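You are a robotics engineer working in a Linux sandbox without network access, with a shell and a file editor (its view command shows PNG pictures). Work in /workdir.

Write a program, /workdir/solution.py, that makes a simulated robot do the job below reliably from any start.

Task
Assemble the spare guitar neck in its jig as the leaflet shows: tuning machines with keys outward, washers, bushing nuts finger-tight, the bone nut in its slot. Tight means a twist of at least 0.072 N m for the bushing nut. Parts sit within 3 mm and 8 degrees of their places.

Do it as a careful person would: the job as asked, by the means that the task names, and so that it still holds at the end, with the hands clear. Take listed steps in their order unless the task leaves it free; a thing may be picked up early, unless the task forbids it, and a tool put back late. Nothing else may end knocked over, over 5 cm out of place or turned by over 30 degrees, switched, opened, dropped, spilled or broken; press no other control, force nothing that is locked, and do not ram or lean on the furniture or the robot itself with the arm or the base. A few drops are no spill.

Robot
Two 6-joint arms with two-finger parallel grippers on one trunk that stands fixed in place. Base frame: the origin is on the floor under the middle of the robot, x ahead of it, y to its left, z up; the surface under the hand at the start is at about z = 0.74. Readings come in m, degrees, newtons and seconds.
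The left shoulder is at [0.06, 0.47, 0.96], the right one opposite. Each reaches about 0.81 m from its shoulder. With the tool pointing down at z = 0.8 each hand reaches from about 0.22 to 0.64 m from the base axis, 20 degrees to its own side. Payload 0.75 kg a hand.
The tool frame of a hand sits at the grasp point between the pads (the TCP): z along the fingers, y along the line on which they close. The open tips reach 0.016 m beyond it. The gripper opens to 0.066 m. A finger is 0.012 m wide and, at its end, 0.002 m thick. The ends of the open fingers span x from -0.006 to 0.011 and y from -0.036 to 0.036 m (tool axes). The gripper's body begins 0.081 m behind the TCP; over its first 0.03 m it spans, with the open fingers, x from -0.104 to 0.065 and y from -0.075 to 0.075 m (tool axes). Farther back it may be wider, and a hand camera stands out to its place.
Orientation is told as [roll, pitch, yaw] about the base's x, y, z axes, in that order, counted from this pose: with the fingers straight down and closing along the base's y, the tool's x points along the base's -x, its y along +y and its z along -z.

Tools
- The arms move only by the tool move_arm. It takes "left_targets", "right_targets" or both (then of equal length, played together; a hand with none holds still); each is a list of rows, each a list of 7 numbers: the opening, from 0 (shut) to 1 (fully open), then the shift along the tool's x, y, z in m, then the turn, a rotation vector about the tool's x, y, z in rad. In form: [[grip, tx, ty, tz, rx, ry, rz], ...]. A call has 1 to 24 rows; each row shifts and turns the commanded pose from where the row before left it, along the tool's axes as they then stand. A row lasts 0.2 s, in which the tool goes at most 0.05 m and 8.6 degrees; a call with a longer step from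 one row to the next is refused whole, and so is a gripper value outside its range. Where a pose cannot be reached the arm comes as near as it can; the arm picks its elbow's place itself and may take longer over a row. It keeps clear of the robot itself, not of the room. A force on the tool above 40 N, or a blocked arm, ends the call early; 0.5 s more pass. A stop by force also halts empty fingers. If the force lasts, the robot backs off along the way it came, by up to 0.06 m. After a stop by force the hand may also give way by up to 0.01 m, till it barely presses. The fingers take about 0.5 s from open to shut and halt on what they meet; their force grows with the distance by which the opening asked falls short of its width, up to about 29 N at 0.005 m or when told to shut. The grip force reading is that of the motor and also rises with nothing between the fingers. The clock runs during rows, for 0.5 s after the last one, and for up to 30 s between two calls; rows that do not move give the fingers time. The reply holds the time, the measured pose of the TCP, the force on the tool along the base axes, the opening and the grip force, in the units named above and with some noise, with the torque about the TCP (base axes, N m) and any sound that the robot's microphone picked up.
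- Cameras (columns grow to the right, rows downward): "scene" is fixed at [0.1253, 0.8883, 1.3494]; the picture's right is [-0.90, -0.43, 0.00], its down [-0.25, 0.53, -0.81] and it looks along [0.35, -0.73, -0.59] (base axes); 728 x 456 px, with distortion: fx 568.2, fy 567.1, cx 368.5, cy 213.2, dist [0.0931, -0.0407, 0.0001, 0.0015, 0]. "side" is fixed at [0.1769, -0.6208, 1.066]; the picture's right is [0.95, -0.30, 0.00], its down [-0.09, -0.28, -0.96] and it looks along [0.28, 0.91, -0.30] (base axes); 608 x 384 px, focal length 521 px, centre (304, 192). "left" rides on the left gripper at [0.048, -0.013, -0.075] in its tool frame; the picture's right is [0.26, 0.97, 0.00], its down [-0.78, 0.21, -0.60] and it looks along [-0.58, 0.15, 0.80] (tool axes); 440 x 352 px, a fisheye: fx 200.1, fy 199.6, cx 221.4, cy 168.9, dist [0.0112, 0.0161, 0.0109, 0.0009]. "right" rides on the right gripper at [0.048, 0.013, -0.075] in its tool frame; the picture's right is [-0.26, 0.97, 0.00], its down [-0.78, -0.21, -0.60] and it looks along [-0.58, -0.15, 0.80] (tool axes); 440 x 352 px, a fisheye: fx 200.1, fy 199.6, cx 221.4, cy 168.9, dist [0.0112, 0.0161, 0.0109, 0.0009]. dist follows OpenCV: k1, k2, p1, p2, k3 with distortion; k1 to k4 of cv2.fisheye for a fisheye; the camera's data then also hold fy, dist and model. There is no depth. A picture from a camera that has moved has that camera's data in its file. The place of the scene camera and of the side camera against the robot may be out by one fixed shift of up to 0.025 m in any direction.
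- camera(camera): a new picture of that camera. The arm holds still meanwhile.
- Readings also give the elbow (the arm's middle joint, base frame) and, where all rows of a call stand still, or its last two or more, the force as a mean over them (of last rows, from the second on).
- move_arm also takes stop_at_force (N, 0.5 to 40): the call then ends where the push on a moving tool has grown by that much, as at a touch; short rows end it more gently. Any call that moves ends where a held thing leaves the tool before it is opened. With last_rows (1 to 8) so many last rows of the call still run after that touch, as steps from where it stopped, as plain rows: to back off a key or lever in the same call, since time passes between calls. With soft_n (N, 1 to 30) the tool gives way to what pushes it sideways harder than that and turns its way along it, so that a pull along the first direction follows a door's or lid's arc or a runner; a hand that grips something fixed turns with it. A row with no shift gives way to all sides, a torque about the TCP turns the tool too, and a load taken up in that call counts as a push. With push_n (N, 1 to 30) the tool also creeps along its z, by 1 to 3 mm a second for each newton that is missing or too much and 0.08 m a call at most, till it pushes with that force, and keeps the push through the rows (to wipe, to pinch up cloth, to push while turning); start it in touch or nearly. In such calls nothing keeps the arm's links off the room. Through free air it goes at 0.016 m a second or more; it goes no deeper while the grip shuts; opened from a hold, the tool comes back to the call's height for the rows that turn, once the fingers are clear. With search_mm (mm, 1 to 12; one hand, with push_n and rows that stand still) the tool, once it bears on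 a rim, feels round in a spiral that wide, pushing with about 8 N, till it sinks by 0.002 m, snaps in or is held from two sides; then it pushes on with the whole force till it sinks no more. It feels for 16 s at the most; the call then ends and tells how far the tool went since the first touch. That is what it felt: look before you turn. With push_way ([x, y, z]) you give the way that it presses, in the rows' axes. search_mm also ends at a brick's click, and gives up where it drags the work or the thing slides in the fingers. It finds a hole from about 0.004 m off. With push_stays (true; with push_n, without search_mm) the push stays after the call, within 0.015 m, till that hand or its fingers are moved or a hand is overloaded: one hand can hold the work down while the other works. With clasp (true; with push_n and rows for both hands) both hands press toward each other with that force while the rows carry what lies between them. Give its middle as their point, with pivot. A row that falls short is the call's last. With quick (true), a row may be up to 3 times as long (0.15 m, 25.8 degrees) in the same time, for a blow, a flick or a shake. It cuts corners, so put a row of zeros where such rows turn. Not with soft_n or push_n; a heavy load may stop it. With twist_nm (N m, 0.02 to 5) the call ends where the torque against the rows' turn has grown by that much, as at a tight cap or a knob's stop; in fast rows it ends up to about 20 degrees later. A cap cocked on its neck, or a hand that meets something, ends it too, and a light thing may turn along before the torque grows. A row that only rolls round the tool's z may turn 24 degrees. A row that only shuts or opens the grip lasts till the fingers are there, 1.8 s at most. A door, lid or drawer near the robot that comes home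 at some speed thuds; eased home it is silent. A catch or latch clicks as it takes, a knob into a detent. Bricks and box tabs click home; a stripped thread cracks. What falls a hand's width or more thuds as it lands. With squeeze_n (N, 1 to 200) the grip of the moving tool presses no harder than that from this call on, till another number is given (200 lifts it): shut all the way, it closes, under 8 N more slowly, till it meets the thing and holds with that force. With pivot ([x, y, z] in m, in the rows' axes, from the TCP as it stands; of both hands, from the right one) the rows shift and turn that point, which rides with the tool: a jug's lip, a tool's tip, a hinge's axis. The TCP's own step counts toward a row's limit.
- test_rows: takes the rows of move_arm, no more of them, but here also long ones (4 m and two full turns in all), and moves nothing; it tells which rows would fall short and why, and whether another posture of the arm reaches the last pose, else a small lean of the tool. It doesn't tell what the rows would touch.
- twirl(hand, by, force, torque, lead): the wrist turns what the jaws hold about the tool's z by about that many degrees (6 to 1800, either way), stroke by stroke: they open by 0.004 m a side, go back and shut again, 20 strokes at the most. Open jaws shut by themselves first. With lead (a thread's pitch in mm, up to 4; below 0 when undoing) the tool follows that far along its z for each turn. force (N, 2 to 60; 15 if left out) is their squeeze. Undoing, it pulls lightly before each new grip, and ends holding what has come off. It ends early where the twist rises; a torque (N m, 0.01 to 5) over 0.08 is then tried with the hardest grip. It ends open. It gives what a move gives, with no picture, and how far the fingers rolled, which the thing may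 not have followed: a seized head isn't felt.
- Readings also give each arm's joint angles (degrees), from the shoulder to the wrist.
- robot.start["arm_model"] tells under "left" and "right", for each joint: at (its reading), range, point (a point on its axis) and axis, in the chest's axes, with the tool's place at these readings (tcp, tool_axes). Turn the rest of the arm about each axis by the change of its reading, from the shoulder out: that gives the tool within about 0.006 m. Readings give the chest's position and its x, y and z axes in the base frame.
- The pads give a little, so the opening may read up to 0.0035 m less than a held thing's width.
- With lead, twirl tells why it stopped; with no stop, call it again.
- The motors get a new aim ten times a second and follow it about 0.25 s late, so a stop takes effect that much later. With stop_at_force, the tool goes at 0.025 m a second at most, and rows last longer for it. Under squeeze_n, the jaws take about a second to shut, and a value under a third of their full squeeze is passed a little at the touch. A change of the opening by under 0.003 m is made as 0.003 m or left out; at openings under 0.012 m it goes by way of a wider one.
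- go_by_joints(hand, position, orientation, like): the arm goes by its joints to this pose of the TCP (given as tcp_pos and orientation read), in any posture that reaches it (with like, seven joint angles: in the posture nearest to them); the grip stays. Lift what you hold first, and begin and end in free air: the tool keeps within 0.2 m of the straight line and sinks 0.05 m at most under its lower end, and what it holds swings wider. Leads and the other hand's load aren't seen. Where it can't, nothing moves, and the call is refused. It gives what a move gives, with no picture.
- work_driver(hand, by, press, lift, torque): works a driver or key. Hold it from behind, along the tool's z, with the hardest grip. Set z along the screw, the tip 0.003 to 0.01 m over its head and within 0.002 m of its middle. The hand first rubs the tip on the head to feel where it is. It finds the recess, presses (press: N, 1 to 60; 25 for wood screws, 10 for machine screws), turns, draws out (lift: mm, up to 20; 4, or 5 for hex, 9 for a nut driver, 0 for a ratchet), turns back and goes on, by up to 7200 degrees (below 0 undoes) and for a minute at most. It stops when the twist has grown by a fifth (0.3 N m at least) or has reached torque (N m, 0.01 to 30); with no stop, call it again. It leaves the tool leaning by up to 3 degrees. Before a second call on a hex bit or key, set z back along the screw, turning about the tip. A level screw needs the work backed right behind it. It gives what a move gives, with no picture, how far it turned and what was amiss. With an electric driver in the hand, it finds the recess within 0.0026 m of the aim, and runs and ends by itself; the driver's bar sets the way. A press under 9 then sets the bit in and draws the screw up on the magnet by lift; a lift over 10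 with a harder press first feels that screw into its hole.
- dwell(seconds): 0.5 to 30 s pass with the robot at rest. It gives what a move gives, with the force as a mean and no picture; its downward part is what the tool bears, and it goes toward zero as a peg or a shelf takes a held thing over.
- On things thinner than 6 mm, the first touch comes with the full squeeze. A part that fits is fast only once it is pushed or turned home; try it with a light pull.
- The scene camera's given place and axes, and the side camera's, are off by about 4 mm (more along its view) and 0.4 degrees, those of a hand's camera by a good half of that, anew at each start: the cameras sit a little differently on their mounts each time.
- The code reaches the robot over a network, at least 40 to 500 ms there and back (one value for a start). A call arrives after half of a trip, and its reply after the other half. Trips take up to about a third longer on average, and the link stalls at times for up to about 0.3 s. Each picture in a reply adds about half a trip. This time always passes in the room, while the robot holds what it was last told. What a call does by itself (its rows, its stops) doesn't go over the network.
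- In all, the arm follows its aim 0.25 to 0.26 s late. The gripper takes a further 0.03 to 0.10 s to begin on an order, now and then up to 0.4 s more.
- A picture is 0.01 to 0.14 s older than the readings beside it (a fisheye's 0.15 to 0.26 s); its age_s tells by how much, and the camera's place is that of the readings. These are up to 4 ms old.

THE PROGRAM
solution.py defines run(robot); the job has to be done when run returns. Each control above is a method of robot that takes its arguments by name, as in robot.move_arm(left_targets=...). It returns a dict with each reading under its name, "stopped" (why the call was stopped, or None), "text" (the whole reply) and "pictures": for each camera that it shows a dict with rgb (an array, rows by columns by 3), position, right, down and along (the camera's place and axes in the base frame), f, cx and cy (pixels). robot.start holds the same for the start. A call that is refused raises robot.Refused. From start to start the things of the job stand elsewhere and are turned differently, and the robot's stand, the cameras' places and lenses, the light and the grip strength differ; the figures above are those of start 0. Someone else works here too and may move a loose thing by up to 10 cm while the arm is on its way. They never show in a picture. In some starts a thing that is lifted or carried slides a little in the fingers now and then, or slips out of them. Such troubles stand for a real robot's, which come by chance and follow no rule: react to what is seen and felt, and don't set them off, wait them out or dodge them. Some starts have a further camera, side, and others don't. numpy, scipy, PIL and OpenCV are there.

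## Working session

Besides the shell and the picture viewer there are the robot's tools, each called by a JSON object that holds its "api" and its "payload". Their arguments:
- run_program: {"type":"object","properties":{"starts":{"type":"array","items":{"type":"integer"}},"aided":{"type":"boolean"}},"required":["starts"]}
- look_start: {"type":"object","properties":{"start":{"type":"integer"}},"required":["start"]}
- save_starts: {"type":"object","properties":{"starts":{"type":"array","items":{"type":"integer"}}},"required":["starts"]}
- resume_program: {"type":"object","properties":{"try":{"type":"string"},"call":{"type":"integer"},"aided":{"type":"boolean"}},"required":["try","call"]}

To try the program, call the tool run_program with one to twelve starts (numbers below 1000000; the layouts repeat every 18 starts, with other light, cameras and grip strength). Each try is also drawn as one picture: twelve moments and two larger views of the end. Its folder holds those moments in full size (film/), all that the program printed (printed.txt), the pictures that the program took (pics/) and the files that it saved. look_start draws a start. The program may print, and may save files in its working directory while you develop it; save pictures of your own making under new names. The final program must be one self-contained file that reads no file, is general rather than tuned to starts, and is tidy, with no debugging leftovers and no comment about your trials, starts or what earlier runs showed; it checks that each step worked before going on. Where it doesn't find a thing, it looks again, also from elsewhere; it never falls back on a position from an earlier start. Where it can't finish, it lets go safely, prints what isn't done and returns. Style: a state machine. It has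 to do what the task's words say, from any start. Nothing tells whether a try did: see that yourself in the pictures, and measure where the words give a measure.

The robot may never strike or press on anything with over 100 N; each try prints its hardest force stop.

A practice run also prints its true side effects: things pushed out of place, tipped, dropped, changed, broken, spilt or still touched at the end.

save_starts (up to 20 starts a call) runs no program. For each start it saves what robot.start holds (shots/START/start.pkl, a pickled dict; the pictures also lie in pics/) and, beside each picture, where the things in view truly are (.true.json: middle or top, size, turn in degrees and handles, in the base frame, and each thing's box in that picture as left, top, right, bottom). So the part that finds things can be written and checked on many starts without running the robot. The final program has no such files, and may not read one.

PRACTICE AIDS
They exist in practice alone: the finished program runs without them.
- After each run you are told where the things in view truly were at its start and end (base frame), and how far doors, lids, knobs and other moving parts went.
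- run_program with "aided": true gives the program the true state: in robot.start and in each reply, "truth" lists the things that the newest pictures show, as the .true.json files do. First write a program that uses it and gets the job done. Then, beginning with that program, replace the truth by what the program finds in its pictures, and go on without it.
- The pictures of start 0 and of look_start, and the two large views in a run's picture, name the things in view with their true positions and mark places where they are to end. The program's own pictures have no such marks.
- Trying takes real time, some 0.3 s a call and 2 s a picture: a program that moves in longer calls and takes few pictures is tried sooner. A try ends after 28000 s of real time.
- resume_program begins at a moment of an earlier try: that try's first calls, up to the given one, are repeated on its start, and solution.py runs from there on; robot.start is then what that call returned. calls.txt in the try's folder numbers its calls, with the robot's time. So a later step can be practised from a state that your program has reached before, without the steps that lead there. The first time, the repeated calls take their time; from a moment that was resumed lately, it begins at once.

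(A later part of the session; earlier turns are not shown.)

```bash
cd /workdir; cat src/k_survey.py src/l_finder.py src/m_job.py
```

```text
# ---------------------------------------------------------------- getting to know the bench

ALL_ROUND = np.arange(-180, 180, 4)


def lattice(xs, ys):
    """Points on the table in rows that go back and forth."""
    return [np.array([x, y, 0.0]) for index, y in enumerate(ys) for x in xs[::1 if index % 2 else -1]]


def locate_jig(bench, count):
    """Make the jig, as all cameras together see it, the origin of the world; each time with the hands elsewhere."""
    views = bench.robot.start['pictures']
    for arm in bench.arms:
        arm.anchor(arm.command)
        if count:
            aside = -SIDES[arm.side] * (240 + 100 * np.sin(2.4 * count))
            arm.travel(bench.calibration.base @ shift(320, aside, 1050) @ pointing(0, 15))
    if count:
        views = {name: bench.robot.camera(camera=name)['pictures'][name] for name in views}
    pictures = [Picture(view) for view in views.values()]
    for picture in pictures:
        picture.pose = shift(z=-TABLE_HEIGHT) @ picture.pose
    score, pose = search_body(pictures, bench.jig, 0.0, (100, 900, -500, 700), ALL_ROUND)
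    debug('jig', round(100 * score), pose[:2, 3], heading(pose))
    if score < 0.42:
        raise Trouble('the jig is not in sight')
    bench.calibration.set_origin(shift(z=TABLE_HEIGHT) @ pose)
    bench.located = [bench.jig]


def orient(bench, arm):
    """Find the jig's plate in an arm's camera, and so where that arm stands; then look at it from other sides."""
    calibration, points = bench.calibration, np.array([(x, y, 15.0) for x in (-40, 40) for y in (-60, 150)])
    before = copy.deepcopy((calibration.errors, calibration.covariance))
    for distance, yaw in ((270, 0), (320, arm.bearing((0, 0))), (230, -arm.bearing((0, 0)) / 3)):
        calibration.errors, calibration.covariance = copy.deepcopy(before)
        if bench.take(arm).watch((-10, 20, 0), distance, yaw, 20.0):
            narrow = arm.picture()
            arm.set_opening(FULL_OPENING)
            picture = arm.picture()
            score, pose = search_body([picture], bench.jig, 0.0, (-200, 200, -250, 750), np.arange(-12, 13, 4))
            calibration.absorb_points(picture, points, picture.project(carry(pose, points)), 4.0)
            fitting, due = calibration.absorb_edges(picture, [bench.jig]).get(bench.jig, (0, 1))
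            debug('orient', arm.side, round(100 * score), pose[:2, 3], heading(pose), fitting, due)
            if fitting > max(40, 0.55 * due):
                break
    else:
        raise Trouble(f'the {arm.side} hand does not find the jig')
    pictures = [narrow, picture]
    for yaw in (1, 1.9):
        if arm.watch((-20, -10 * SIDES[arm.side], 0), 190, yaw * arm.bearing((0, 0))):
            pictures.append(bench.look(arm))
    if not calibration.absorb_fingers(arm.side, pictures):
        raise Trouble(f'the {arm.side} camera does not show its fingers')
    bench.oriented.append(arm)
    debug('fingers', calibration.errors[arm.side][18:21])


def look_over(bench, points, yaw=0.0, distance=200.0):
    """Pictures of these points, each from the arm that is nearer."""
    pictures = []
    for arm in sorted(bench.arms, key=lambda arm: norm(arm.pose[:2, 3])):
        for point in points:
            if bench.nearer_arm(point) is arm and arm.vantage(point, distance, yaw) is not None:
                bench.take(arm).watch(point, distance, yaw)
                pictures.append(bench.look(arm))
    return pictures


def locate_body(bench, pictures, body, levels, yaws, spread):
    """Find a body that lies at one of these levels."""
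    score, pose = max((search_body(pictures, body, level, TABLE, yaws, bench.located * (len(levels) == 1))
                       for level in levels), key=lambda entry: entry[0])
    debug('body', round(100 * score), pose[:3, 3], heading(pose))
    if score < 0.45:
        raise Trouble(f'the {"neck" if body is bench.neck else "parts board"} is not in sight')
    body.pose = pose
    bench.calibration.loosen(body, spread)
    bench.located.append(body)


def locate_bodies(bench, pictures):
    """Find the neck, at first on its rest, and the parts board; they then sharpen the pictures' poses."""
    flat = (4, 4, 0.01, 0.01, 0.01, 0.7)
    if bench.neck not in bench.located and bench.rest in bench.located:
        locate_body(bench, pictures, bench.neck, range(0, 61, 15), ALL_ROUND, (4, 4, 8, 2, 4, 1))
    if bench.neck not in bench.located:
        locate_body(bench, pictures, bench.neck, [REST_TOP], ALL_ROUND, flat)
    if bench.board not in bench.located:
        locate_body(bench, pictures, bench.board, [0.0], ALL_ROUND / 2, flat)
    for picture in pictures:
        if bench.rest not in bench.located:
            bench.rest.pose = shift(z=-REST_TOP) @ bench.neck.pose
        bench.calibration.absorb_edges(picture, bench.bodies)
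    bench.located = list(bench.bodies)
    debug('bodies', bench.neck.pose[:3, 3], heading(bench.neck.pose), bench.board.pose[:3, 3], heading(bench.board.pose))


def locate_table(bench, pictures):
    """Outline the part of the table that the pictures show."""
    grid = table_grid(TABLE, 2.0)
    pale = cv2.morphologyEx(np.uint8(likeness_map(pictures, grid, 'table') > 0.85), cv2.MORPH_OPEN, np.ones((9, 9)))
    if pale.sum() < 5000:
        raise Trouble('the table is not in sight')
    bench.table = Prism(cv2.convexHull(grid[pale > 0][:, :2].astype(np.float32))[:, 0], -1, 0)
    debug('table', bench.table.outline.min(0), bench.table.outline.max(0))


def survey(bench, count):
    """Look over the whole table, each time from other places, for whatever is not yet located."""
    swerve = np.array([np.sin(2.4 * count), np.sin(1.7 * count), 0])
    columns = (-160, -55, 55, 160)[:3 + min(count, 1)]
    points = [point + (25, 55, 0) * swerve for point in lattice(columns, range(-200, 561, 126))]
    pictures = look_over(bench, points, 35 * swerve[0])
    if bench.table is None:
        locate_table(bench, pictures)
    if len(bench.located) < len(bench.bodies):
        locate_bodies(bench, pictures)
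    find_parts(bench, pictures, count > 0)


def search_near(bench, part):
    """Look for a lost part where it was last, then round about."""
    centre, pictures = part.centre * [1, 1, 0], []
    for radius, count in ((25, 2), (95, 6)):
        if bench.missing(type(part)) > 0:
            before = len(bench.known(type(part)))
            pictures += look_over(bench, centre + np.c_[circle(radius, count), np.zeros(count)])
            find_parts(bench, pictures, True, 2)
            if len(bench.known(type(part))) > before:
                break


# ---------------------------------------------------------------- finding the small parts

WORK_AREA = (-300, 230, -270, 660)


def views_of(bench, pictures, point, count=3):
    """The pictures that show a place best, with nothing in the way."""
    around = point + np.c_[circle(7, 4), np.zeros(4)]
    views = []
    for picture in pictures:
        quality, rays = picture.view_of(around).min(), around - picture.eye
        if quality > 0.02 and (trace(bench.located, picture.eye, rays / norm(rays)[:, None])[2] > norm(rays) - 6).all():
            views.append((quality, picture))
    views.sort(key=lambda view: -view[0])
    return [picture for quality, picture in views[:count] if quality > 0.15 * views[0][0]]


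def cluttered_tiles(bench, pictures, area):
    """Groups of places at which the pictures agree that something small lies on the table or on the kit."""
    grid = table_grid(area, 1.5)
    grid[..., 2] = surface(grid, bench.supports())
    sums, weights = 0.0, 1e-6
    for picture in pictures:
        weight = cv2.erode(picture.view_of(grid + 8 * Z), np.ones((7, 7)))
        clutter = cv2.remap(picture.clutter(), picture.project(grid + 8 * Z).astype(np.float32), None, cv2.INTER_LINEAR)
        sums, weights = sums + weight * np.log(clutter + 0.01), weights + weight
    cluttered = (weights > 0.03) & (np.exp(sums / weights) > 0.037) & (grid[..., 2] < 50)
    cluttered[cluttered] = bench.inside_table(grid[cluttered]) > 3
    for row, column in itertools.product(*(range(0, size, 10) for size in cluttered.shape)):
        tile = np.s_[row:row + 10, column:column + 10]
        if cluttered[tile].sum() > 5:
            yield grid[tile][cluttered[tile]]


def shaded_right(views, part):
    swatch = part.swatch()
    shades = np.concatenate([view.balance(view.read(view.project(swatch)))[view.shows(view.project(swatch))]
                             for view in views if len(swatch)] + [np.zeros((0, 3))])
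    return len(shades) == 0 or part.SHADES[0] < (shades - COLOURS['table']).mean() < part.SHADES[1]


def recognise(bench, views, kind, places, fallen):
    """For each posture of a kind, the part that suits the views best at or near one of these places."""
    places = places[np.argsort(norm(places - places.mean(0)))]
    on_board = bool(surface(places[0], [bench.board]))
    for posture, yaws in kind.POSTURES + kind.ON_BOARD * on_board + kind.FALLEN * fallen:
        best = (-1.0, None)
        for yaw in yaws:
            poses = np.tile(turn(Z, yaw) @ posture, (len(places), 1, 1))
            poses[:, :3, 3] += places
            scores = outline_scores(views[:2] if len(yaws) > 20 else views, kind.OUTLINE, poses)
            best = max(best, (scores.max(), poses[scores.argmax()]), key=lambda entry: entry[0])
        if best[0] > 0.55 * kind.SURE:
            part = kind(best[1])
            spread = (0.8, 0.8, 0, 0, 0, (len(yaws) > 1) * yaws.step / 2)
            part.pose, part.score = fit_outline(views, kind.OUTLINE, part.pose, spread, part.level_axes(), 5, 60)
            if shaded_right(views, part):
                yield part


def is_new(bench, part):
    """Whether a part has its place to itself."""
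    return (all(norm(other.centre[:2] - part.centre[:2]) > 8 for other in bench.parts)
            and clearance(carry(part.pose, part.OUTLINE.points), 0, bench.parts + bench.bodies) > -0.8)


def find_parts(bench, pictures, fallen, credit=np.inf):
    """Add the missing parts that the pictures show to the bench; the large ones first, then the plainest."""
    kinds, found = [kind for kind in KINDS if bench.missing(kind)], []
    for places in cluttered_tiles(bench, pictures, WORK_AREA):
        views = views_of(bench, pictures, places.mean(0) + 8 * Z)
        if views:
            found += [part for kind in kinds for part in recognise(bench, views, kind, places, fallen)]
    for part in sorted(found, key=lambda part: (not isinstance(part, Machine), 0.3 * bench.mistrust(part) - part.score)):
        if part.score > part.SURE and bench.missing(type(part)) and bench.mistrust(part) < credit and is_new(bench, part):
            bench.parts.append(part)
            debug('found', part.NAME, part.pose[:3, 3], round(tilt_of(part.pose)), round(100 * part.score))


# ---------------------------------------------------------------- the state machine

class Job:
    """The leaflet's steps as states. Each does one piece of work, checks it and returns the state that follows.

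    A trouble leads through recover and search back to the first state; the states whose work stands pass on at once.
    """

    PATIENCE = 10

    def __init__(self, robot):
        self.bench, self.state = Bench(robot), self.orient
        self.surveys, self.troubles, self.fewest_left = 0, 0, np.inf

    def run(self):
        while self.state is not None:
            try:
                self.state = self.state()
            except (Trouble, self.bench.robot.Refused) as trouble:
                self.state = self.react(trouble)
            if len(self.left_to_do()) < self.fewest_left:
                self.troubles, self.fewest_left = 0, len(self.left_to_do())
            self.bench.whim = min(self.troubles, 4) / 10
            milestone(self)
        for item in self.left_to_do():
            print('Not done:', item)

    def react(self, trouble):
        print(f'{self.state.__name__}: {trouble}')
        debug('TROUBLE', self.state.__name__, repr(trouble))
        self.troubles += 1
        if self.troubles > self.PATIENCE:
            return self.finish if self.troubles < self.PATIENCE + 4 else None
        return self.survey if isinstance(trouble, Missing) else self.recover

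    def left_to_do(self):
        bench = self.bench

        def each(kind, words):
            return [f'a {kind.NAME} {words}'] * (kind.COUNT - sum(part.done for part in bench.known(kind)))

        return (each(Machine, 'is not in its pocket') + ['the neck is not in the jig'] * (not bench.neck_seated)
                + each(Washer, 'is not on its post') + each(Nut, 'is not tight') + each(Bone, 'is not in its slot'))

    def orient(self):
        bench = self.bench
        if not bench.oriented:
            locate_jig(bench, self.troubles)
        for arm in bench.arms[::-1]:
            if arm not in bench.oriented:
                orient(bench, arm)
        return self.machines if len(bench.located) == len(bench.bodies) else self.survey

    def survey(self):
        self.surveys += 1
        survey(self.bench, self.surveys - 1)
        return self.machines

    def machines(self):
        bench = self.bench
        if bench.missing(Machine):
            raise Missing('a tuning machine is not in sight')
        if not bench.neck_seated and rearrange(bench, bench.in_the_way()):
            return self.machines
        if not bench.open_posts(Machine):
            return self.neck
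        fit_machine(bench, bench.open_posts(Machine)[0])
        return self.machines

    def neck(self):
        if not self.bench.neck_seated:
            fit_neck(self.bench)
        return self.washers

    def washers(self):
        posts = self.bench.open_posts(Washer)
        if not posts:
            return self.nuts
        fit_washer(self.bench, posts)
        return self.washers

    def nuts(self):
        started = [nut for nut in self.bench.known(Nut) if nut.post is not None and not nut.done]
        if started:
            tighten_nut(self.bench, started[0])
        elif self.bench.open_posts(Nut):
            start_nut(self.bench, self.bench.open_posts(Nut))
        else:
            return self.bone
        return self.nuts

    def bone(self):
        if self.left_to_do():
            fit_bone(self.bench)
        return self.finish

    def recover(self):
        free_hands(self.bench)
        return self.search

    def search(self):
        while self.bench.lost:
            search_near(self.bench, self.bench.lost.pop())
        return self.orient

    def finish(self):
        free_hands(self.bench)
        self.bench.take(None)
        return None


def free_hands(bench):
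    """Let go of whatever the hands hold, without dropping it, and draw them up."""
    for arm in bench.arms:
        arm.send(arm.still(2))
        if arm.load is bench.neck:
            lay_neck(bench)
        elif arm.load is not None:
            set_aside(bench, arm)
        elif arm.aloft(arm.pose)[2, 3] > arm.pose[2, 3] + 1:
            arm.stay()
            arm.set_opening(max(arm.grip * FULL_OPENING, min(arm.opening + 10, FULL_OPENING) * (arm.grip == 0)))
            arm.slide(arm.aloft(arm.pose))


def run(robot):
    Job(robot).run()
```

```bash
cd /workdir; cat exp/hooks.py exp/drop.py exp/notight.py exp/which.py exp/res.py build.py dev/logs.py dev/pp.py dev/ed.py; ls dev exp tmp | head -150
```

```text
# ---- development hooks (not part of the final program)
import pickle, traceback
LOG=[]; TAG=['']
np.set_printoptions(precision=2,suppress=True,linewidth=200)
def _slim(r): return {k:v for k,v in r.items() if k not in('text','pictures','arm_model')}
class Spy:
    def __init__(s,robot): s._r=robot; s.start=robot.start; s.Refused=robot.Refused; s.n=0; s.upto=0; s.origin=None; s.clock=0; s.truth=robot.start.get('truth'); LOG.append(dict(kind='start',reply={k:v for k,v in robot.start.items() if k not in('text','pictures')}))
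    def __getattr__(s,name):
        f=getattr(s._r,name)
        def call(**kw):
            if s.n<s.upto:
                e=s.old[s.n+1]; assert e['kind']==name,(s.n,name,e['kind']); r=dict(e['reply'],text=e.get('text') or '')
                if name=='camera': r['pictures']={kw['camera']:dict(e['data'],rgb=cv2.imread(e['file'])[...,::-1])}
            else: r=f(**kw)
            s.n+=1; s.clock=r.get('clock',s.clock); s.truth=r.get('truth') or s.truth
            e=dict(kind=name,n=s.n,args=kw,reply=_slim(r),tag=TAG[0],clock=s.clock)
            if name=='camera' and s.n<=s.upto: e['file']=s.old[s.n]['file']
            if name=='camera': e['data']={k:v for k,v in r['pictures'][kw['camera']].items() if k!='rgb'}
            elif r.get('stopped') or set(kw)&{'push_n','search_mm','twist_nm'} or name not in('move_arm','go_by_joints') or 'sound' in r.get('text',''): e['text']=r.get('text')
            LOG.append(e); return r
        return call
_pic=Arm.picture
def _picture(self):
    p=_pic(self); LOG[-1].update(side=self.side,joints=self.joints,opening=self.opening,pose=p.pose); p.entry=LOG[-1]; return p
Arm.picture=_picture
_absorb=Calibration.absorb_edges
def _absorb2(self,p,bodies):
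    r=_absorb(self,p,bodies); p.entry.update(pose=p.pose,tool=self.tool(p.side,p.joints)); return r
Calibration.absorb_edges=_absorb2
_send=Arm.send
def _send2(self,rows,**kw):
    try: _send(self,rows,**kw)
    finally: LOG[-1].update(side=self.side,command=self.command,joints=self.joints,ways=self.ways.copy(),pose=self.pose)
Arm.send=_send2
_anchor=Arm.anchor
def _anchor2(self,c):
    _anchor(self,c); LOG[-1].update(side=self.side,command=self.command,joints=self.joints,ways=self.ways.copy(),pose=self.pose)
Arm.anchor=_anchor2
def save_log(): pickle.dump(LOG,open('log.pkl','wb'))
def note(**kw): LOG.append(dict(kind='note',tag=TAG[0],**kw))
_real_run=globals().get('run')
def run(robot):
    try: (globals().get('experiment') or _real_run)(Spy(robot))
    except BaseException as e: print('CRASH',repr(e),[(f.name,f.lineno) for f in traceback.extract_tb(e.__traceback__)])
    finally: save_log()

import sys as _sys, types as _types, io as _io
def _register():
    m=_types.ModuleType('sol'); m.__dict__.update(globals()); _sys.modules['sol']=m
    for v in list(globals().values()):
        if isinstance(v,type) and v.__module__ in(__name__,'builtins') and v.__name__ in globals() and v not in(int,float,str):
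            try: v.__module__='sol'
            except TypeError: pass
def checkpoint(robot,state,name=''):
    _register()
    class P(pickle.Pickler):
        def persistent_id(s,o): return 'robot' if o is robot else None
    with open('state_%d.pkl'%robot.n,'wb') as f: P(f).dump((state,robot.n,robot.origin))
    print('== checkpoint',name,'call',robot.n,'t=%.0f'%robot.clock)
def restore(robot,path):
    _register()
    class U(pickle.Unpickler):
        def persistent_load(s,p): return robot
    state,robot.n,robot.origin=U(open(path,'rb')).load(); return state
def true_things(robot,name):
    if robot.origin is None:
        t=[t for t in robot.start['truth'] if t['name']=='guitar neck'][0]
        robot.origin=np.round((np.array(t['centre'])*1000-[633,215,0])/50)*50+[517.1,-25.25,0]; robot.origin[2]=740
    return [dict(t,pose=upright(*(np.array(t['centre'])*1000-robot.origin),t['yaw'])) for t in robot.truth if t['name']==name]
def debug(*a):
    t=' '.join(str(np.round(x,1) if isinstance(x,(np.ndarray,float)) and a[0]!='sight' else x) for x in a)
    n=next((e['n'] for e in LOG[::-1] if 'n' in e),0)
    with open('debug.txt','a') as f: f.write('%d %s\n'%(n,t))

_last=[None]
def milestone(job):
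    robot=job.bench.robot; key=(len(job.left_to_do()),job.state and job.state.__name__,job.troubles)
    TAG[0]=str(key[1])
    if key!=_last[0] and job.state and robot.n!=getattr(job,'_n',None):
        job._n=robot.n; _register()
        class P(pickle.Pickler):
            def persistent_id(s,o): return 'robot' if o is robot else None
        with open('state_%d.pkl'%robot.n,'wb') as f: P(f).dump((job,robot.n,robot.origin))
        save_log(); debug('== state',key,'t=%.0f'%robot.clock)
    _last[0]=key
    if STOP and STOP(job): job.state=None
STOP=None
def replay(robot,run,upto):
    """The job of a run at its last saved state before a call; the calls up to that one are answered from the log."""
    import glob
    d='/workdir/runs/'+run; log=pickle.load(open(d+'/log.pkl','rb'))
    fs=sorted((f for f in glob.glob(d+'/pics/*.png') if not f.split('/')[-1].startswith('000')),key=lambda f:int(f.split('/')[-1].split('_')[0]))
    for e,f in zip([e for e in log if e['kind']=='camera' and 'file' not in e],fs): e['file']=f
    robot.old={e['n']:e for e in log if 'n' in e}; robot.upto=upto
    n=max(k for k in (int(f.split('_')[-1][:-4]) for f in glob.glob(d+'/state_*.pkl')) if k<=upto)
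    return restore(robot,d+'/state_%d.pkl'%n)
def ticket():
    import os
    k=0
    while True:
        try: os.mkdir('/workdir/tmp/tickets/%d'%k); return k
        except FileExistsError: k+=1
class Done(BaseException): pass
def drops(robot):
    job=Job(robot); b=job.bench; R=np.random.default_rng(which(robot))
    job.orient(); job.survey(); job.state=job.search; milestone(job)
    todo=b.known(Machine)+b.known(Nut)+b.known(Bone)+b.known(Washer)[:2]
    for k,part in enumerate(todo):
        TAG[0]='drop'
        try:
            ways=b.takings(part,False)
            if not ways: continue
            _,arm,grasp=ways[0]
            if not pick(b,arm,part,grasp): continue
            for i in range(400):
                far=R.random()<0.3
                xy=np.array([R.uniform(-150,30 if far else -65),R.uniform(-190,540)])
                if not far and surface(np.r_[xy,0],[b.board])>0: continue
                if min(norm(p.centre[:2]-xy) for p in b.parts if p is not part)<(62 if isinstance(part,Machine) else 42)-i/20: continue
                goal=turn(Z,arm.bearing(xy)-arm.bearing(part.centre))@arm.pose
                at=carry(goal@arm.held,part.CENTRE); goal=shift(xy[0]-at[0],xy[1]-at[1])@goal
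                goal=shift(z=(b.relief(part)(arm.bulk(goal))+9-arm.bulk(goal)[:,2]).max())@goal
                h=carry(goal@arm.held,part.corners)[:,2].min(); goal=shift(z=max(R.uniform(25,75)-h,0))@goal
                if arm.reaches(goal) and arm.reaches(shift(z=20)@goal): break
            else:
                set_aside(b,arm); continue
            a=R.uniform(0,6.28); way=np.array([np.cos(a),np.sin(a),0])
            convey(b,arm,shift(*-24*way)@goal)
            rows=arm.rows_to(arm.commands_for(arm.line(arm.pose,arm.within_reach(shift(*30*way)@goal),12)))
            arm.grip=(arm.opening+5)/66
            for row in rows[1:]: row[0]=arm.grip
            part.pose=goal@arm.held; h=carry(part.pose,part.corners)[:,2].min(); arm.load=None
            try: arm.send(rows+arm.still(3))
            except Stopped: pass
            TAG[0]='fallen%d'%k; n0=robot.n; centre=np.r_[xy,0]
            P=look_over(b,centre+np.c_[circle(25,2),np.zeros(2)])
            near=sorted(true_things(robot,part.NAME),key=lambda t:norm(t['pose'][:2,3]-xy))
            debug('dropped',k,part.NAME,xy,'h',h,'->',[(t['pose'][:3,3].round().tolist(),t.get('tilt')) for t in near[:1]])
            note(drop=k,name=part.NAME,xy=xy,h=h,first=n0,last=robot.n)
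            b.parts.remove(part); find_parts(b,P,True)
            if b.missing(type(part)): search_near(b,part)
        except Trouble as t:
            debug('TROUBLE',repr(t)); free_hands(b)
    TAG[0]='again'; job.troubles=1; milestone(job)
    survey(b,1); job.troubles=2; milestone(job)
    for rep in range(3):
        for part in [p for p in b.parts if astray(p.pose)]:
            TAG[0]='right'
            if robot.clock>1500: return
            try:
                if part in b.parts and not rearrange(b,[part]): debug('no way',part.NAME,part.pose[:3,3],tilt_of(part.pose))
                elif part in b.parts:
                    arm=b.nearer_arm(part.centre); look_over(b,[part.centre*[1,1,0]],0,130)
                    near=sorted(true_things(robot,part.NAME),key=lambda t:norm(t['pose'][:2,3]-part.centre[:2]))
                    debug('righted',part.NAME,part.centre,round(tilt_of(part.pose)),[(t['pose'][:3,3].round().tolist(),t.get('tilt')) for t in near[:1]])
            except Trouble as t:
                debug('TROUBLE',repr(t)); free_hands(b)
                while b.lost: search_near(b,b.lost.pop())
            job.troubles+=1; milestone(job)
def experiment(robot):
    if which(robot) in (0,3,6,9,10,15): drops(robot)
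    else: Job(robot).run()
def tighten_nut(bench, nut): nut.done=True
Job.PATIENCE=4
def which(robot):
    import glob
    for f in glob.glob('/workdir/shots/*/start.pkl'):
        s=pickle.load(open(f,'rb'))
        if np.allclose(s['pictures']['scene']['position'],robot.start['pictures']['scene']['position'],atol=2e-4) and abs(s['pictures']['scene']['f']-robot.start['pictures']['scene']['f'])<.05: return int(f.split('/')[-2])
def experiment(robot):
    job=restore(robot,open('/workdir/tmp/resume_path').read().strip()); job.run()
import sys,glob
parts=[open(f).read() for f in sorted(glob.glob('/workdir/src/*.py'))]
out='/workdir/solution.py'
args=sys.argv[1:]
open('/workdir/dev/sol.py','w').write(''.join(parts)+'\n\ndef debug(*a): pass\ndef milestone(*a): pass\n')
if args!=['lib']:
    if args and args!=['final']: parts+=['\n\n'+open('/workdir/exp/hooks.py').read()]+['\n\n'+open(a).read() for a in args if a!='dev']
    open(out,'w').write(''.join(parts)); compile(''.join(parts),out,'exec')
import pickle,sys,numpy as np,cv2
sys.path.insert(0,'/workdir/dev')
from sol import *
from mont import mont
np.set_printoptions(precision=2,suppress=True,linewidth=200)
from pp import picmap
def load(run):
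    log=pickle.load(open(f'/workdir/runs/{run}/log.pkl','rb')); m=None
    cams=[e for e in log if e['kind']=='camera']
    if cams and 'rgb' not in cams[0]['data']:
        import glob
        fs=sorted((f for f in glob.glob(f'/workdir/runs/{run}/pics/*.png') if not f.split('/')[-1].startswith('000')),key=lambda f:int(f.split('/')[-1].split('_')[0]))
        for e,f in zip([e for e in cams if 'file' not in e],fs): e['file']=f
    return log
def pic(e):
    d=e['data'] if 'rgb' in e['data'] else dict(e['data'],rgb=cv2.imread(e['file'])[...,::-1])
    p=Picture(d); p.pose=e['pose']
    if 'clear' in e: p.clear=np.unpackbits(e['clear'])[:p.clear.size].reshape(p.clear.shape)>0
    else: hide_fingers(p,e['tool'],e['opening'])
    p.e=e; p.tag=e['tag']; p.side=e['side']; p.n=e['n']; p.joints=e['joints']; p.opening=e['opening']; return p
def pics(log,tag=None,lo=0,hi=1e9):
    return [pic(e) for e in log if e['kind']=='camera' and ('tool' in e or 'clear' in e) and lo<=e['n']<=hi and (tag is None or e['tag'].startswith(tag))]
def bgr(p): return np.ascontiguousarray(p.image[...,::-1].astype(np.uint8))
def crop(p,point,half=40,scale=6,marks=(),color=(0,0,255)):
    c=p.project(np.array(point,float)); M=np.array([[scale,0,scale*(half-c[0])],[0,scale,scale*(half-c[1])]])
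    im=cv2.warpAffine(bgr(p),M,(int(2*half*scale),)*2,flags=cv2.INTER_CUBIC)
    for poly in marks:
        q=(p.project(np.array(poly,float))-c+half)*scale
        cv2.polylines(im,[np.rint(q*16).astype(np.int32)],False,color,1,cv2.LINE_AA,4)
    return im
def ortho(p,x0,x1,y0,y1,z,res=0.5):
    g=np.stack(np.meshgrid(np.arange(x0,x1,res),np.arange(y0,y1,res),[z],indexing='ij'),-1)[:,:,0]
    return np.clip(p.read(p.project(g))[...,::-1],0,255).astype(np.uint8).copy()
def true_world(log):
    """function that takes a truth entry to its pose in the world"""
    t=[t for t in log[0]['reply']['truth'] if t['name']=='guitar neck'][0]
    o=np.array(t['centre'])*1000-[115.9,240.25,35]; o[2]=740
    return lambda t: upright(*(np.array(t['centre'])*1000-o),t['yaw'])
def patch(p,T,x0,x1,y0,y1,z,res=0.2):
    g=np.stack(np.meshgrid(np.arange(x0,x1,res),np.arange(y0,y1,res),[z],indexing='ij'),-1)[:,:,0]
    return np.clip(p.read(p.project(carry(T,g)))[...,::-1],0,255).astype(np.uint8).copy()
import sol as _sol
def state(path):
    class U(pickle.Unpickler):
        def persistent_load(s,p): return None
    return U(open('/workdir/runs/'+path,'rb')).load()[0]
def overlay(p,outline,pose,half=50,scale=4,centre=(0,0,0)):
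    pts,ways,w=outline.seen_from(carry(inverse(pose),p.eye))
    return crop(p,carry(pose,centre),half,scale,[carry(pose,[a-.5*b,a+.5*b]) for a,b in zip(pts,ways)])
import sys,glob,cv2,numpy as np
from mont import mont
def picmap(run):
    fs=sorted((f for f in glob.glob(f'/workdir/runs/{run}/pics/*.png') if not f.split('/')[-1].startswith('000')),key=lambda f:int(f.split('/')[-1].split('_')[0]))
    ns=[int(l.split()[0]) for l in open(f'/workdir/runs/{run}/calls.txt') if l.split() and l.split()[-1]=='camera']
    return dict(zip(ns[-len(fs):],fs))
if __name__=='__main__':
    m=picmap(sys.argv[1]); ns=[int(a) for a in sys.argv[4:]]
    mont([m[n] for n in ns],int(sys.argv[2]),float(sys.argv[3]),labels=ns)
def sub(f,a,b):
    f='/workdir/'+f; s=open(f).read(); assert s.count(a)==1,(f,a,s.count(a)); open(f,'w').write(s.replace(a,b))
def between(f,a,b,new):
    f='/workdir/'+f; s=open(f).read(); i=s.index(a); j=s.index(b,i+1) if b else len(s); open(f,'w').write(s[:i]+new+s[j:])
dev:
ba.py
base0.py
base1.py
cam0.py
data.py
ed.py
kfit.py
kin0.py
logs.py
mock.py
mont.py
plot.py
pp.py
py
slips.py
sol.py
trk0.py

exp:
b1.py
common.py
drop.py
e1.py
e1b.py
e2.py
hooks.py
l1.py
m1.py
m2.py
m3.py
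n1.py
n2.py
n3.py
n4.py
n5.py
nk.py
notight.py
res.py
s1.py
slip1.py
t1.py
u1.py
u2.py
u3.py
u4.py
u5.py
u6.py
u7.py
u8.py
u9.py
v1.py
w1.py
w2.py
w3.py
which.py
wk.py

tmp:
a.py
ba.pkl
base.py
det_048_start11.pkl
det_048_start23.pkl
det_048_start3.pkl
det_048_start7.pkl
det_049_start116.pkl
det_049_start154.pkl
det_049_start174.pkl
det_049_start193.pkl
det_049_start212.pkl
det_049_start231.pkl
det_049_start269.pkl
det_049_start56.pkl
det_049_start76.pkl
det_049_start96.pkl
e.py
e1.py
e2.py
e3.py
edit1.py
edit2.py
edit3.py
edit4.py
edit5.py
edit6.py
f.py
f1.py
f2.py
f3.py
g.py
h.py
j.py
k.py
k2.py
left.png
m.py
m0.png
m1.png
m1.py
m2.png
m2.py
m3.py
m4.py
mock.out
mock_048_start11.pkl
mock_048_start11.txt
mock_048_start11_1.txt
mock_048_start11_2.txt
mock_048_start11_6.txt
mock_048_start23.pkl
mock_048_start23.txt
mock_048_start23_3.txt
mock_048_start3.pkl
mock_048_start3.txt
mock_048_start7.pkl
mock_048_start7.txt
mock_049_start116.pkl
mock_049_start116.txt
mock_049_start116_4.txt
mock_049_start154.pkl
mock_049_start154.txt
mock_049_start154_5.txt
mock_049_start174.pkl
mock_049_start174.txt
mock_049_start193.pkl
mock_049_start193.txt
mock_049_start193_8.txt
mock_049_start212.pkl
mock_049_start212.txt
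mock_049_start231.pkl
mock_049_start231.txt
mock_049_start269.pkl
mock_049_start269.txt
mock_049_start56.pkl
mock_049_start56.txt
mock_049_start76.pkl
mock_049_start76.txt
mock_049_start76_7.txt
mock_049_start96.pkl
mock_049_start96.txt
mock_049_start96_9.txt
n.py
np.py
o.py
prof
right.png
s.py
scene.png
side.png
```

```bash
cd /workdir; for s in 0 3 6; do echo "=== $s"; grep -E "dropped|found|righted|no way|TROUBLE|aside|rivals" runs/056_start$s/debug.txt | awk '$1>60' | cut -c1-170; done
```

```text
=== 0
64 found tuning machine [-112.8  509.5   -0. ] 0 109
64 found tuning machine [-74.8 229.4  -0. ] 0 107
64 found tuning machine [-128.7  420.8   -0. ] 0 104
64 found tuning machine [-98.4 589.5   0. ] 0 97
64 found tuning machine [-183.7  288.2   -0. ] 0 93
64 found tuning machine [-174.9  373.6    0. ] 0 87
64 found washer [-114.3   32.1   16. ] 0 209
64 found washer [-134.9  141.5    7.7] 0 202
64 found washer [-154.3   -4.1    7.7] 0 201
64 found washer [-114.5   68.2   16. ] 0 200
64 found washer [-142.4  100.8    7.7] 0 199
64 found bushing nut [-166.7 -154.7   -0. ] 0 170
64 found washer [-114.4  -40.2   16. ] 0 159
64 found bushing nut [-163.2   59.2    7.7] 0 157
64 found bushing nut [-72.5  19.7   0. ] 0 154
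64 found bushing nut [-152.9  465.4   -0. ] 0 129
64 found bone nut [-135.2  -77.9   15.3] 0 120
64 found bushing nut [ 66.8 166.7  12. ] 180 110
64 found bushing nut [ 87.1 281.    0. ] 0 99
82 dropped 0 tuning machine [ -3.6 476.3] h 55.3 -> [([-16.0, 493.0, 32.0], 0)]
82 found tuning machine [ -1.8 492.9  10. ] 0 151
105 dropped 1 tuning machine [  5.4 205.3] h 40.0 -> [([7.0, 207.0, 32.0], 0)]
105 found tuning machine [ 13.1 195.   10. ] 0 143
107 rivals []
107 TROUBLE Trouble('a tuning machine is not where it was')
129 dropped 3 tuning machine [-66.6 310.4] h 57.5 -> [([-94.0, 307.0, 11.0], 90)]
129 found tuning machine [-32.4 474.4  19.8] 90 102
129 found tuning machine [-32.6 426.8  19.8] 90 99
146 dropped 4 tuning machine [-122.6  243.8] h 41.9 -> [([-79.0, 210.0, 11.0], 90)]
146 found tuning machine [ 11.1 206.2  42.4] 138 92
163 dropped 5 tuning machine [-130.7  264.9] h 29.2 -> [([-124.0, 276.0, 20.0], 0)]
163 found tuning machine [-103.3  222.8    9.8] 90 97
167 rivals [(113, 0), (86, 180)]
182 dropped 6 bushing nut [-89.5 -80.3] h 47.5 -> [([87.0, 280.0, 6.0], 0)]
182 found bushing nut [-97.8 -60.9   7.7] 0 146
184 rivals [(202, 0), (126, 180), (96, 90)]
205 dropped 7 bushing nut [-29.  -44.4] h 72.1 -> [([87.0, 280.0, 6.0], 0)]
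205 found bushing nut [ -19.9 -142.    12. ] 180 122
208 rivals [(115, 0), (93, 180)]
231 dropped 8 bushing nut [-68.9 174.9] h 46.3 -> [([87.0, 280.0, 6.0], 0)]
231 found bushing nut [-31.  100.5  15.2] 90 135
233 rivals [(132, 0), (77, 180)]
255 dropped 9 bushing nut [-69.3 145.8] h 62.9 -> [([-55.0, 147.0, 6.0], 0)]
255 found bushing nut [-31.4  36.9  27.2] 90 124
257 rivals [(141, 0), (98, 180), (81, 90)]
281 dropped 12 bone nut [ -70.8 -106.1] h 61.5 -> [([-22.0, -103.0, 2.0], 90)]
281 found bone nut [ -8.6 -95.7   2.5] 90 104
307 dropped 13 washer [-148.7  440.5] h 74.1 -> [([-162.0, 444.0, 1.0], 0)]
307 found washer [-163.   444.8   -0. ] 0 86
332 dropped 14 washer [ 25.1 459.7] h 66.1 -> [([39.0, 457.0, 13.0], 0)]
332 found washer [ 39.1 457.4  10. ] 0 175
393 fetch aside tuning machine [-32.4 474.4  19.8] 90 left 0 [-64. 471.] 0
395 rivals []
395 TROUBLE Trouble('a tuning machine is not where it was')
404 found tuning machine [-110.6  515.3   -0. ] 0 117
404 fetch aside tuning machine [-32.6 426.8  19.8] 90 left 0 [-64. 399.] 0
406 rivals []
406 TROUBLE Trouble('a tuning machine is not where it was')
415 found tuning machine [205.3 462.2   9.4] 90 105
415 fetch aside tuning machine [ 11.1 206.2  42.4] 138 left 0 [-67. 185.] 0
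425 TROUBLE Trouble('the fingers have missed a tuning machine')
434 found tuning machine [185.1 336.   32.4] 138 125
434 fetch aside tuning machine [-103.3  222.8    9.8] 90 left 0 [-107.  210.] 0
456 righted tuning machine [-102.8  212.     9.8] 90 [([-94.0, 229.0, 11.0], 90)]
456 fetch aside bushing nut [ -19.9 -142.    12. ] 180 right -36 [ -50. -157.] 48
460 rivals [(142, 0), (141, 180)]
485 righted bushing nut [ -52.8 -147.9    5.2] 90 [([-55.0, 147.0, 6.0], 0)]
485 fetch aside bushing nut [-31.  100.5  15.2] 90 left -36 [-66.  93.] 48
489 rivals [(132, 90)]
499 TROUBLE Trouble('the fingers have missed a bushing nut')
509 found bushing nut [-52.5 190.8   0. ] 0 141
509 fetch aside bushing nut [-31.4  36.9  27.2] 90 left -36 [-66.  93.] 48
512 rivals [(148, 90)]
520 TROUBLE Trouble('the fingers have missed a bushing nut')
530 found bushing nut [86.1 98.6  5.2] 90 152
530 fetch aside bone nut [ -8.6 -95.7   2.5] 90 right -36 [ -54. -124.] 48
555 TROUBLE Stopped('stopped in row 3 (right hand): the held thing left the tool; the commanded pose is now the measured one')
575 found bone nut [ 64.1 148.6   0. ] 0 84
575 fetch aside tuning machine [-107.9  210.1    9.8] 90 left 0 [-107.  210.] 0
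601 righted tuning machine [-102.2  211.2    9.8] 90 [([-93.0, 230.0, 11.0], 90)]
601 fetch aside bushing nut [ -49.3 -157.     5.2] 90 right -36 [ -54. -149.] 48
605 rivals []
625 righted bushing nut [ -54.1 -148.5    9.8] 0 [([-55.0, 147.0, 6.0], 0)]
625 no way tuning machine [205.3 462.2   9.4] 90.0
625 no way tuning machine [185.1 336.   32.4] 138.0
625 no way bushing nut [86.1 98.6  5.2] 90.0
625 fetch aside tuning machine [-107.2  209.3    9.8] 90 left 0 [-107.  210.] 0
645 righted tuning machine [-102.5  211.2    9.8] 90 [([-94.0, 230.0, 11.0], 90)]
645 no way tuning machine [205.3 462.2   9.4] 90.0
645 no way tuning machine [185.1 336.   32.4] 138.0
645 no way bushing nut [86.1 98.6  5.2] 90.0
=== 3
64 found tuning machine [-73.7  62.5   0. ] 0 106
64 found tuning machine [-107.   354.1   -0. ] 0 103
64 found tuning machine [-142.5  562.    -0. ] 0 101
64 found tuning machine [-103.7  263.7   -0. ] 0 98
64 found tuning machine [-190.5  275.6    0. ] 0 97
64 found tuning machine [-85.4 422.8   0. ] 0 97
64 found washer [-113.7   32.1   16. ] 0 211
64 found washer [-114.1  103.9   16. ] 0 187
64 found washer [-142.7  138.9    7.7] 0 177
64 found bushing nut [-74.9  -9.9  -0. ] 0 161
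64 found washer [-128.6   67.2    7.7] 0 145
64 found bushing nut [-162.5   84.6    7.7] 0 143
64 found washer [-124.4  -38.4   12.3] 35 140
64 found bushing nut [-114.3 -142.6    0. ] 0 129
64 found bushing nut [-88.2 306.5  -0. ] 0 125
64 found bushing nut [-169.4  324.     0. ] 0 119
64 found bushing nut [-59.9 -81.1  -0. ] 0 116
64 found bone nut [-135.3  -77.9   15.3] 0 114
64 found washer [-114.1   -4.3   16. ] 0 84
82 dropped 0 tuning machine [-79.6 187.2] h 46.5 -> [([-57.0, 186.0, 20.0], 0)]
82 found tuning machine [-33.6   6.9  31.8] 90 118
99 dropped 1 tuning machine [-16.5 337.2] h 35.9 -> [([-6.0, 365.0, 32.0], 0)]
99 found tuning machine [-19.2 372.9  10. ] 0 135
116 dropped 2 tuning machine [-135.6  514. ] h 56.2 -> [([-137.0, 518.0, 20.0], 0)]
116 found tuning machine [-124.3  524.6    0. ] 0 90
133 dropped 3 tuning machine [-93.1 191.8] h 52.7 -> [([-95.0, 159.0, 28.0], 0)]
133 found tuning machine [-101.5  172.6    7.7] 0 126
150 dropped 4 tuning machine [-53.5 494. ] h 51.6 -> [([-56.0, 490.0, 20.0], 0)]
150 found tuning machine [-54.2 476.5  -0. ] 0 121
167 dropped 5 tuning machine [-118.4  368.7] h 49.8 -> [([-131.0, 372.0, 20.0], 0)]
167 found tuning machine [-122.8  384.6    0. ] 0 106
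170 rivals [(146, 0), (118, 180)]
194 dropped 6 bushing nut [-30.6  48.5] h 52.6 -> [([-114.0, -143.0, 6.0], 0)]
194 found bushing nut [86.1 98.3  5.2] 90 128
196 rivals [(179, 0), (120, 180), (109, 90)]
213 dropped 7 bushing nut [-77.8 258. ] h 26.4 -> [([-88.0, 306.0, 6.0], 0)]
213 found bushing nut [-85.7 276.5  -0. ] 0 130
216 rivals [(132, 0), (112, 180)]
239 dropped 8 bushing nut [-142.8 -138. ] h 63.0 -> [([-144.0, -139.0, 6.0], 0)]
239 found bushing nut [ 40.1 -92.7   5.2] 90 117
242 rivals [(109, 0), (113, 180), (78, 90)]
259 dropped 9 bushing nut [ 23.1 509.4] h 51.6 -> [([66.0, 507.0, 6.0], 180)]
259 found bushing nut [ 54.1 571.3   5.2] 90 124
261 rivals [(118, 0), (115, 180), (85, 90)]
282 dropped 10 bushing nut [-96.6 352.3] h 39.7 -> [([66.0, 507.0, 6.0], 180)]
282 found bushing nut [-84.8 340.9   0. ] 0 129
285 rivals [(146, 0), (96, 180)]
308 dropped 11 bushing nut [-74.  -30.2] h 32.8 -> [([-144.0, -139.0, 6.0], 0)]
308 found bushing nut [-143.5 -138.9   -0. ] 0 128
325 dropped 12 bone nut [ -81.6 -160.5] h 43.7 -> [([-85.0, -152.0, 2.0], 90)]
325 found bone nut [-84.4  56.9   2.5] 90 115
345 dropped 13 washer [-82.3 525.3] h 43.5 -> [([-69.0, 529.0, 1.0], 0)]
345 found washer [ 10.  346.2  10. ] 0 93
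363 dropped 14 washer [-130.5  335.7] h 28.0 -> [([-117.0, 350.0, 1.0], 0)]
363 found washer [-69.6 527.9   0. ] 0 156
423 fetch aside tuning machine [-33.6   6.9  31.8] 90 right -36 [ -67. -100.] 48
434 TROUBLE Trouble('the fingers have missed a tuning machine')
444 found tuning machine [-60.1 201.1   0. ] 0 121
444 no way bushing nut [86.1 98.3  5.2] 90.0
444 fetch aside bushing nut [ 40.1 -92.7   5.2] 90 right -24 [ -44. -125.] -24
446 rivals [(151, 90)]
446 righted bushing nut [ 35.4 -82.5   5.2] 90 [([-144.0, -139.0, 6.0], 0)]
446 no way bushing nut [ 54.1 571.3   5.2] 90.0
446 no way bone nut [-84.4  56.9   2.5] 90.0
446 no way bushing nut [86.1 98.3  5.2] 90.0
446 fetch aside bushing nut [ 35.9 -92.3   5.2] 90 right 44 [ -46. -130.] 44
449 rivals []
449 TROUBLE Trouble('a bushing nut is not where it was')
458 found bushing nut [-54.1 -62.7   5.2] 90 132
458 no way bushing nut [ 54.1 571.3   5.2] 90.0
458 no way bone nut [-84.4  56.9   2.5] 90.0
458 no way bushing nut [86.1 98.3  5.2] 90.0
458 no way bushing nut [ 54.1 571.3   5.2] 90.0
458 no way bone nut [-84.4  56.9   2.5] 90.0
458 no way bushing nut [-54.1 -62.7   5.2] 90.0
=== 6
64 found tuning machine [-121.8  239.3   -0. ] 0 112
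64 found tuning machine [-180.9  256.8    0. ] 0 106
64 found tuning machine [-143.9  423.9    0. ] 0 101
64 found tuning machine [-99.3 305.2   0. ] 0 95
64 found tuning machine [-71.6 385.6  -0. ] 0 91
64 found tuning machine [-160.4  495.5   -0. ] 0 90
64 found washer [-129.1   -0.2    7.7] 0 205
64 found washer [-114.4   32.1   16. ] 0 205
64 found washer [-114.6   68.1   16. ] 0 198
64 found bushing nut [-146.3   34.1    7.7] 0 173
64 found washer [-143.4  100.9    7.7] 0 164
64 found bushing nut [ -15.6 -105.1   -0. ] 0 155
64 found washer [-148.2  139.9   12.3] 35 144
64 found bushing nut [  39.5 -148.9    0. ] 0 129
64 found bone nut [-135.2  -77.9   15.3] 0 116
64 found bushing nut [-57.4 291.8  -0. ] 0 115
64 found bushing nut [ 88.9 248.5  -0. ] 0 113
64 found washer [-114.2  -40.2   16. ] 0 99
84 dropped 0 tuning machine [ 26.2 413.7] h 64.3 -> [([23.0, 415.0, 32.0], 0)]
84 found tuning machine [  9.  408.7  10. ] 0 140
84 found bushing nut [ 29.  445.2  15.2] 90 106
101 dropped 1 tuning machine [-111.4  203.7] h 73.5 -> [([-111.0, 258.0, 8.0], 104)]
101 found tuning machine [-40.9  97.6  42.4] 138 71
118 dropped 2 tuning machine [-66.1 473.7] h 63.4 -> [([-34.0, 478.0, 32.0], 0)]
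118 found tuning machine [ -8.4 620.9   9.4] 90 114
135 dropped 3 tuning machine [-133.1  228.2] h 40.7 -> [([-141.0, 258.0, 20.0], 0)]
135 found tuning machine [-136.2  246.3   -0. ] 0 106
153 dropped 4 tuning machine [-65.5 419.5] h 28.0 -> [([-54.0, 473.0, 14.0], 76)]
153 found tuning machine [-18.6 616.5   9.8] 90 96
171 dropped 5 tuning machine [-75.9 168.9] h 48.8 -> [([-59.0, 142.0, 20.0], 0)]
171 found tuning machine [-34.5   0.3  31.8] 90 130
173 rivals [(130, 0), (100, 180)]
195 dropped 6 bushing nut [ 22.3 530.5] h 51.6 -> [([91.0, 115.0, 6.0], 0)]
195 found bushing nut [ -0.2 538.5  29.4] 0 190
198 rivals [(138, 0), (89, 180), (75, 90)]
221 dropped 7 bushing nut [-67.8 -55. ] h 73.1 -> [([-82.0, -68.0, 6.0], 0)]
221 found bushing nut [-82.1 -68.   -0. ] 0 182
223 rivals [(149, 0), (98, 180)]
244 dropped 8 bushing nut [-129.9 -126.1] h 33.2 -> [([-82.0, -68.0, 6.0], 0)]
244 found bushing nut [-137.1 -141.    -0. ] 0 139
247 rivals [(124, 0), (84, 180)]
264 dropped 9 bushing nut [-27.1 500.7] h 65.9 -> [([91.0, 115.0, 6.0], 0)]
264 found bushing nut [-11.9 489.3  10. ] 0 142
288 dropped 11 bone nut [ -80.  -149.3] h 64.3 -> [([-90.0, -168.0, 5.0], 0)]
288 found bone nut [ -90.6 -168.3   -0. ] 0 98
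306 dropped 12 washer [-41.8 -80.5] h 40.0 -> [([-52.0, -65.0, 1.0], 0)]
306 found washer [-52.3 -64.7  -0. ] 0 181
325 dropped 13 washer [-78.8 251.5] h 70.2 -> [([-77.0, 233.0, 1.0], 0)]
325 found washer [-77.9 233.1   0. ] 0 178
385 fetch aside bushing nut [ 29.  445.2  15.2] 90 left -8 [-63. 419.] -8
389 rivals [(98, 90)]
389 righted bushing nut [ 39.6 428.8  15.2] 90 [([91.0, 115.0, 6.0], 0)]
389 fetch aside tuning machine [-40.9  97.6  42.4] 138 right -36 [-66.  88.] 48
394 rivals [(85, 90), (114, 90), (77, 90)]
394 righted tuning machine [-47.3  96.3   9.8] 90 [([-57.0, 154.0, 20.0], 0)]
394 fetch aside tuning machine [ -8.4 620.9   9.4] 90 left 0 [-64. 543.] 0
398 rivals []
398 TROUBLE Trouble('a tuning machine is not where it was')
407 found tuning machine [-36.2 517.   75. ] 138 105
407 fetch aside tuning machine [-18.6 616.5   9.8] 90 left 0 [-87. 544.] 0
409 rivals [(62, 138)]
409 righted tuning machine [-27.6 610.4  28.4] 138 [([-50.0, 489.0, 27.0], 19)]
409 fetch aside tuning machine [-34.5   0.3  31.8] 90 right -36 [ -66. -100.] 48
427 TROUBLE Trouble('the fingers have missed a tuning machine')
437 found tuning machine [-57.7 169.3   0. ] 0 122
437 no way bushing nut [ 30.1 426.5  15.2] 90.0
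437 fetch aside tuning machine [-52.7  96.1   9.8] 90 left 4 [-91. 207.] 4
440 rivals []
440 TROUBLE Trouble('a tuning machine is not where it was')
449 found tuning machine [-82.4 -58.8   9.8] 90 114
449 fetch aside tuning machine [-27.5 606.8  32.4] 138 left -36 [-81. 551.] 48
451 rivals []
451 TROUBLE Trouble('a tuning machine is not where it was')
460 found tuning machine [-33.8 432.3  19.8] 90 91
460 fetch aside tuning machine [-36.2 517.   75. ] 138 left -36 [-67. 528.] 48
470 TROUBLE Trouble('the fingers have missed a tuning machine')
479 found tuning machine [ 15.6 617.6   9.8] 90 100
479 no way bushing nut [ 30.1 426.5  15.2] 90.0
479 no way tuning machine [-82.4 -58.8   9.8] 90.0
479 fetch aside tuning machine [-33.8 432.3  19.8] 90 left 0 [-76. 423.] 0
481 rivals [(62, 138)]
481 righted tuning machine [-42.2 425.7  28.4] 138 [([-54.0, 473.0, 14.0], 76)]
481 fetch aside tuning machine [ 15.6 617.6   9.8] 90 left 0 [-77. 553.] 0
483 rivals [(88, 90), (113, 90), (86, 90)]
483 righted tuning machine [ 17.7 619.7   9.8] 90 [([-50.0, 489.0, 27.0], 19)]
```

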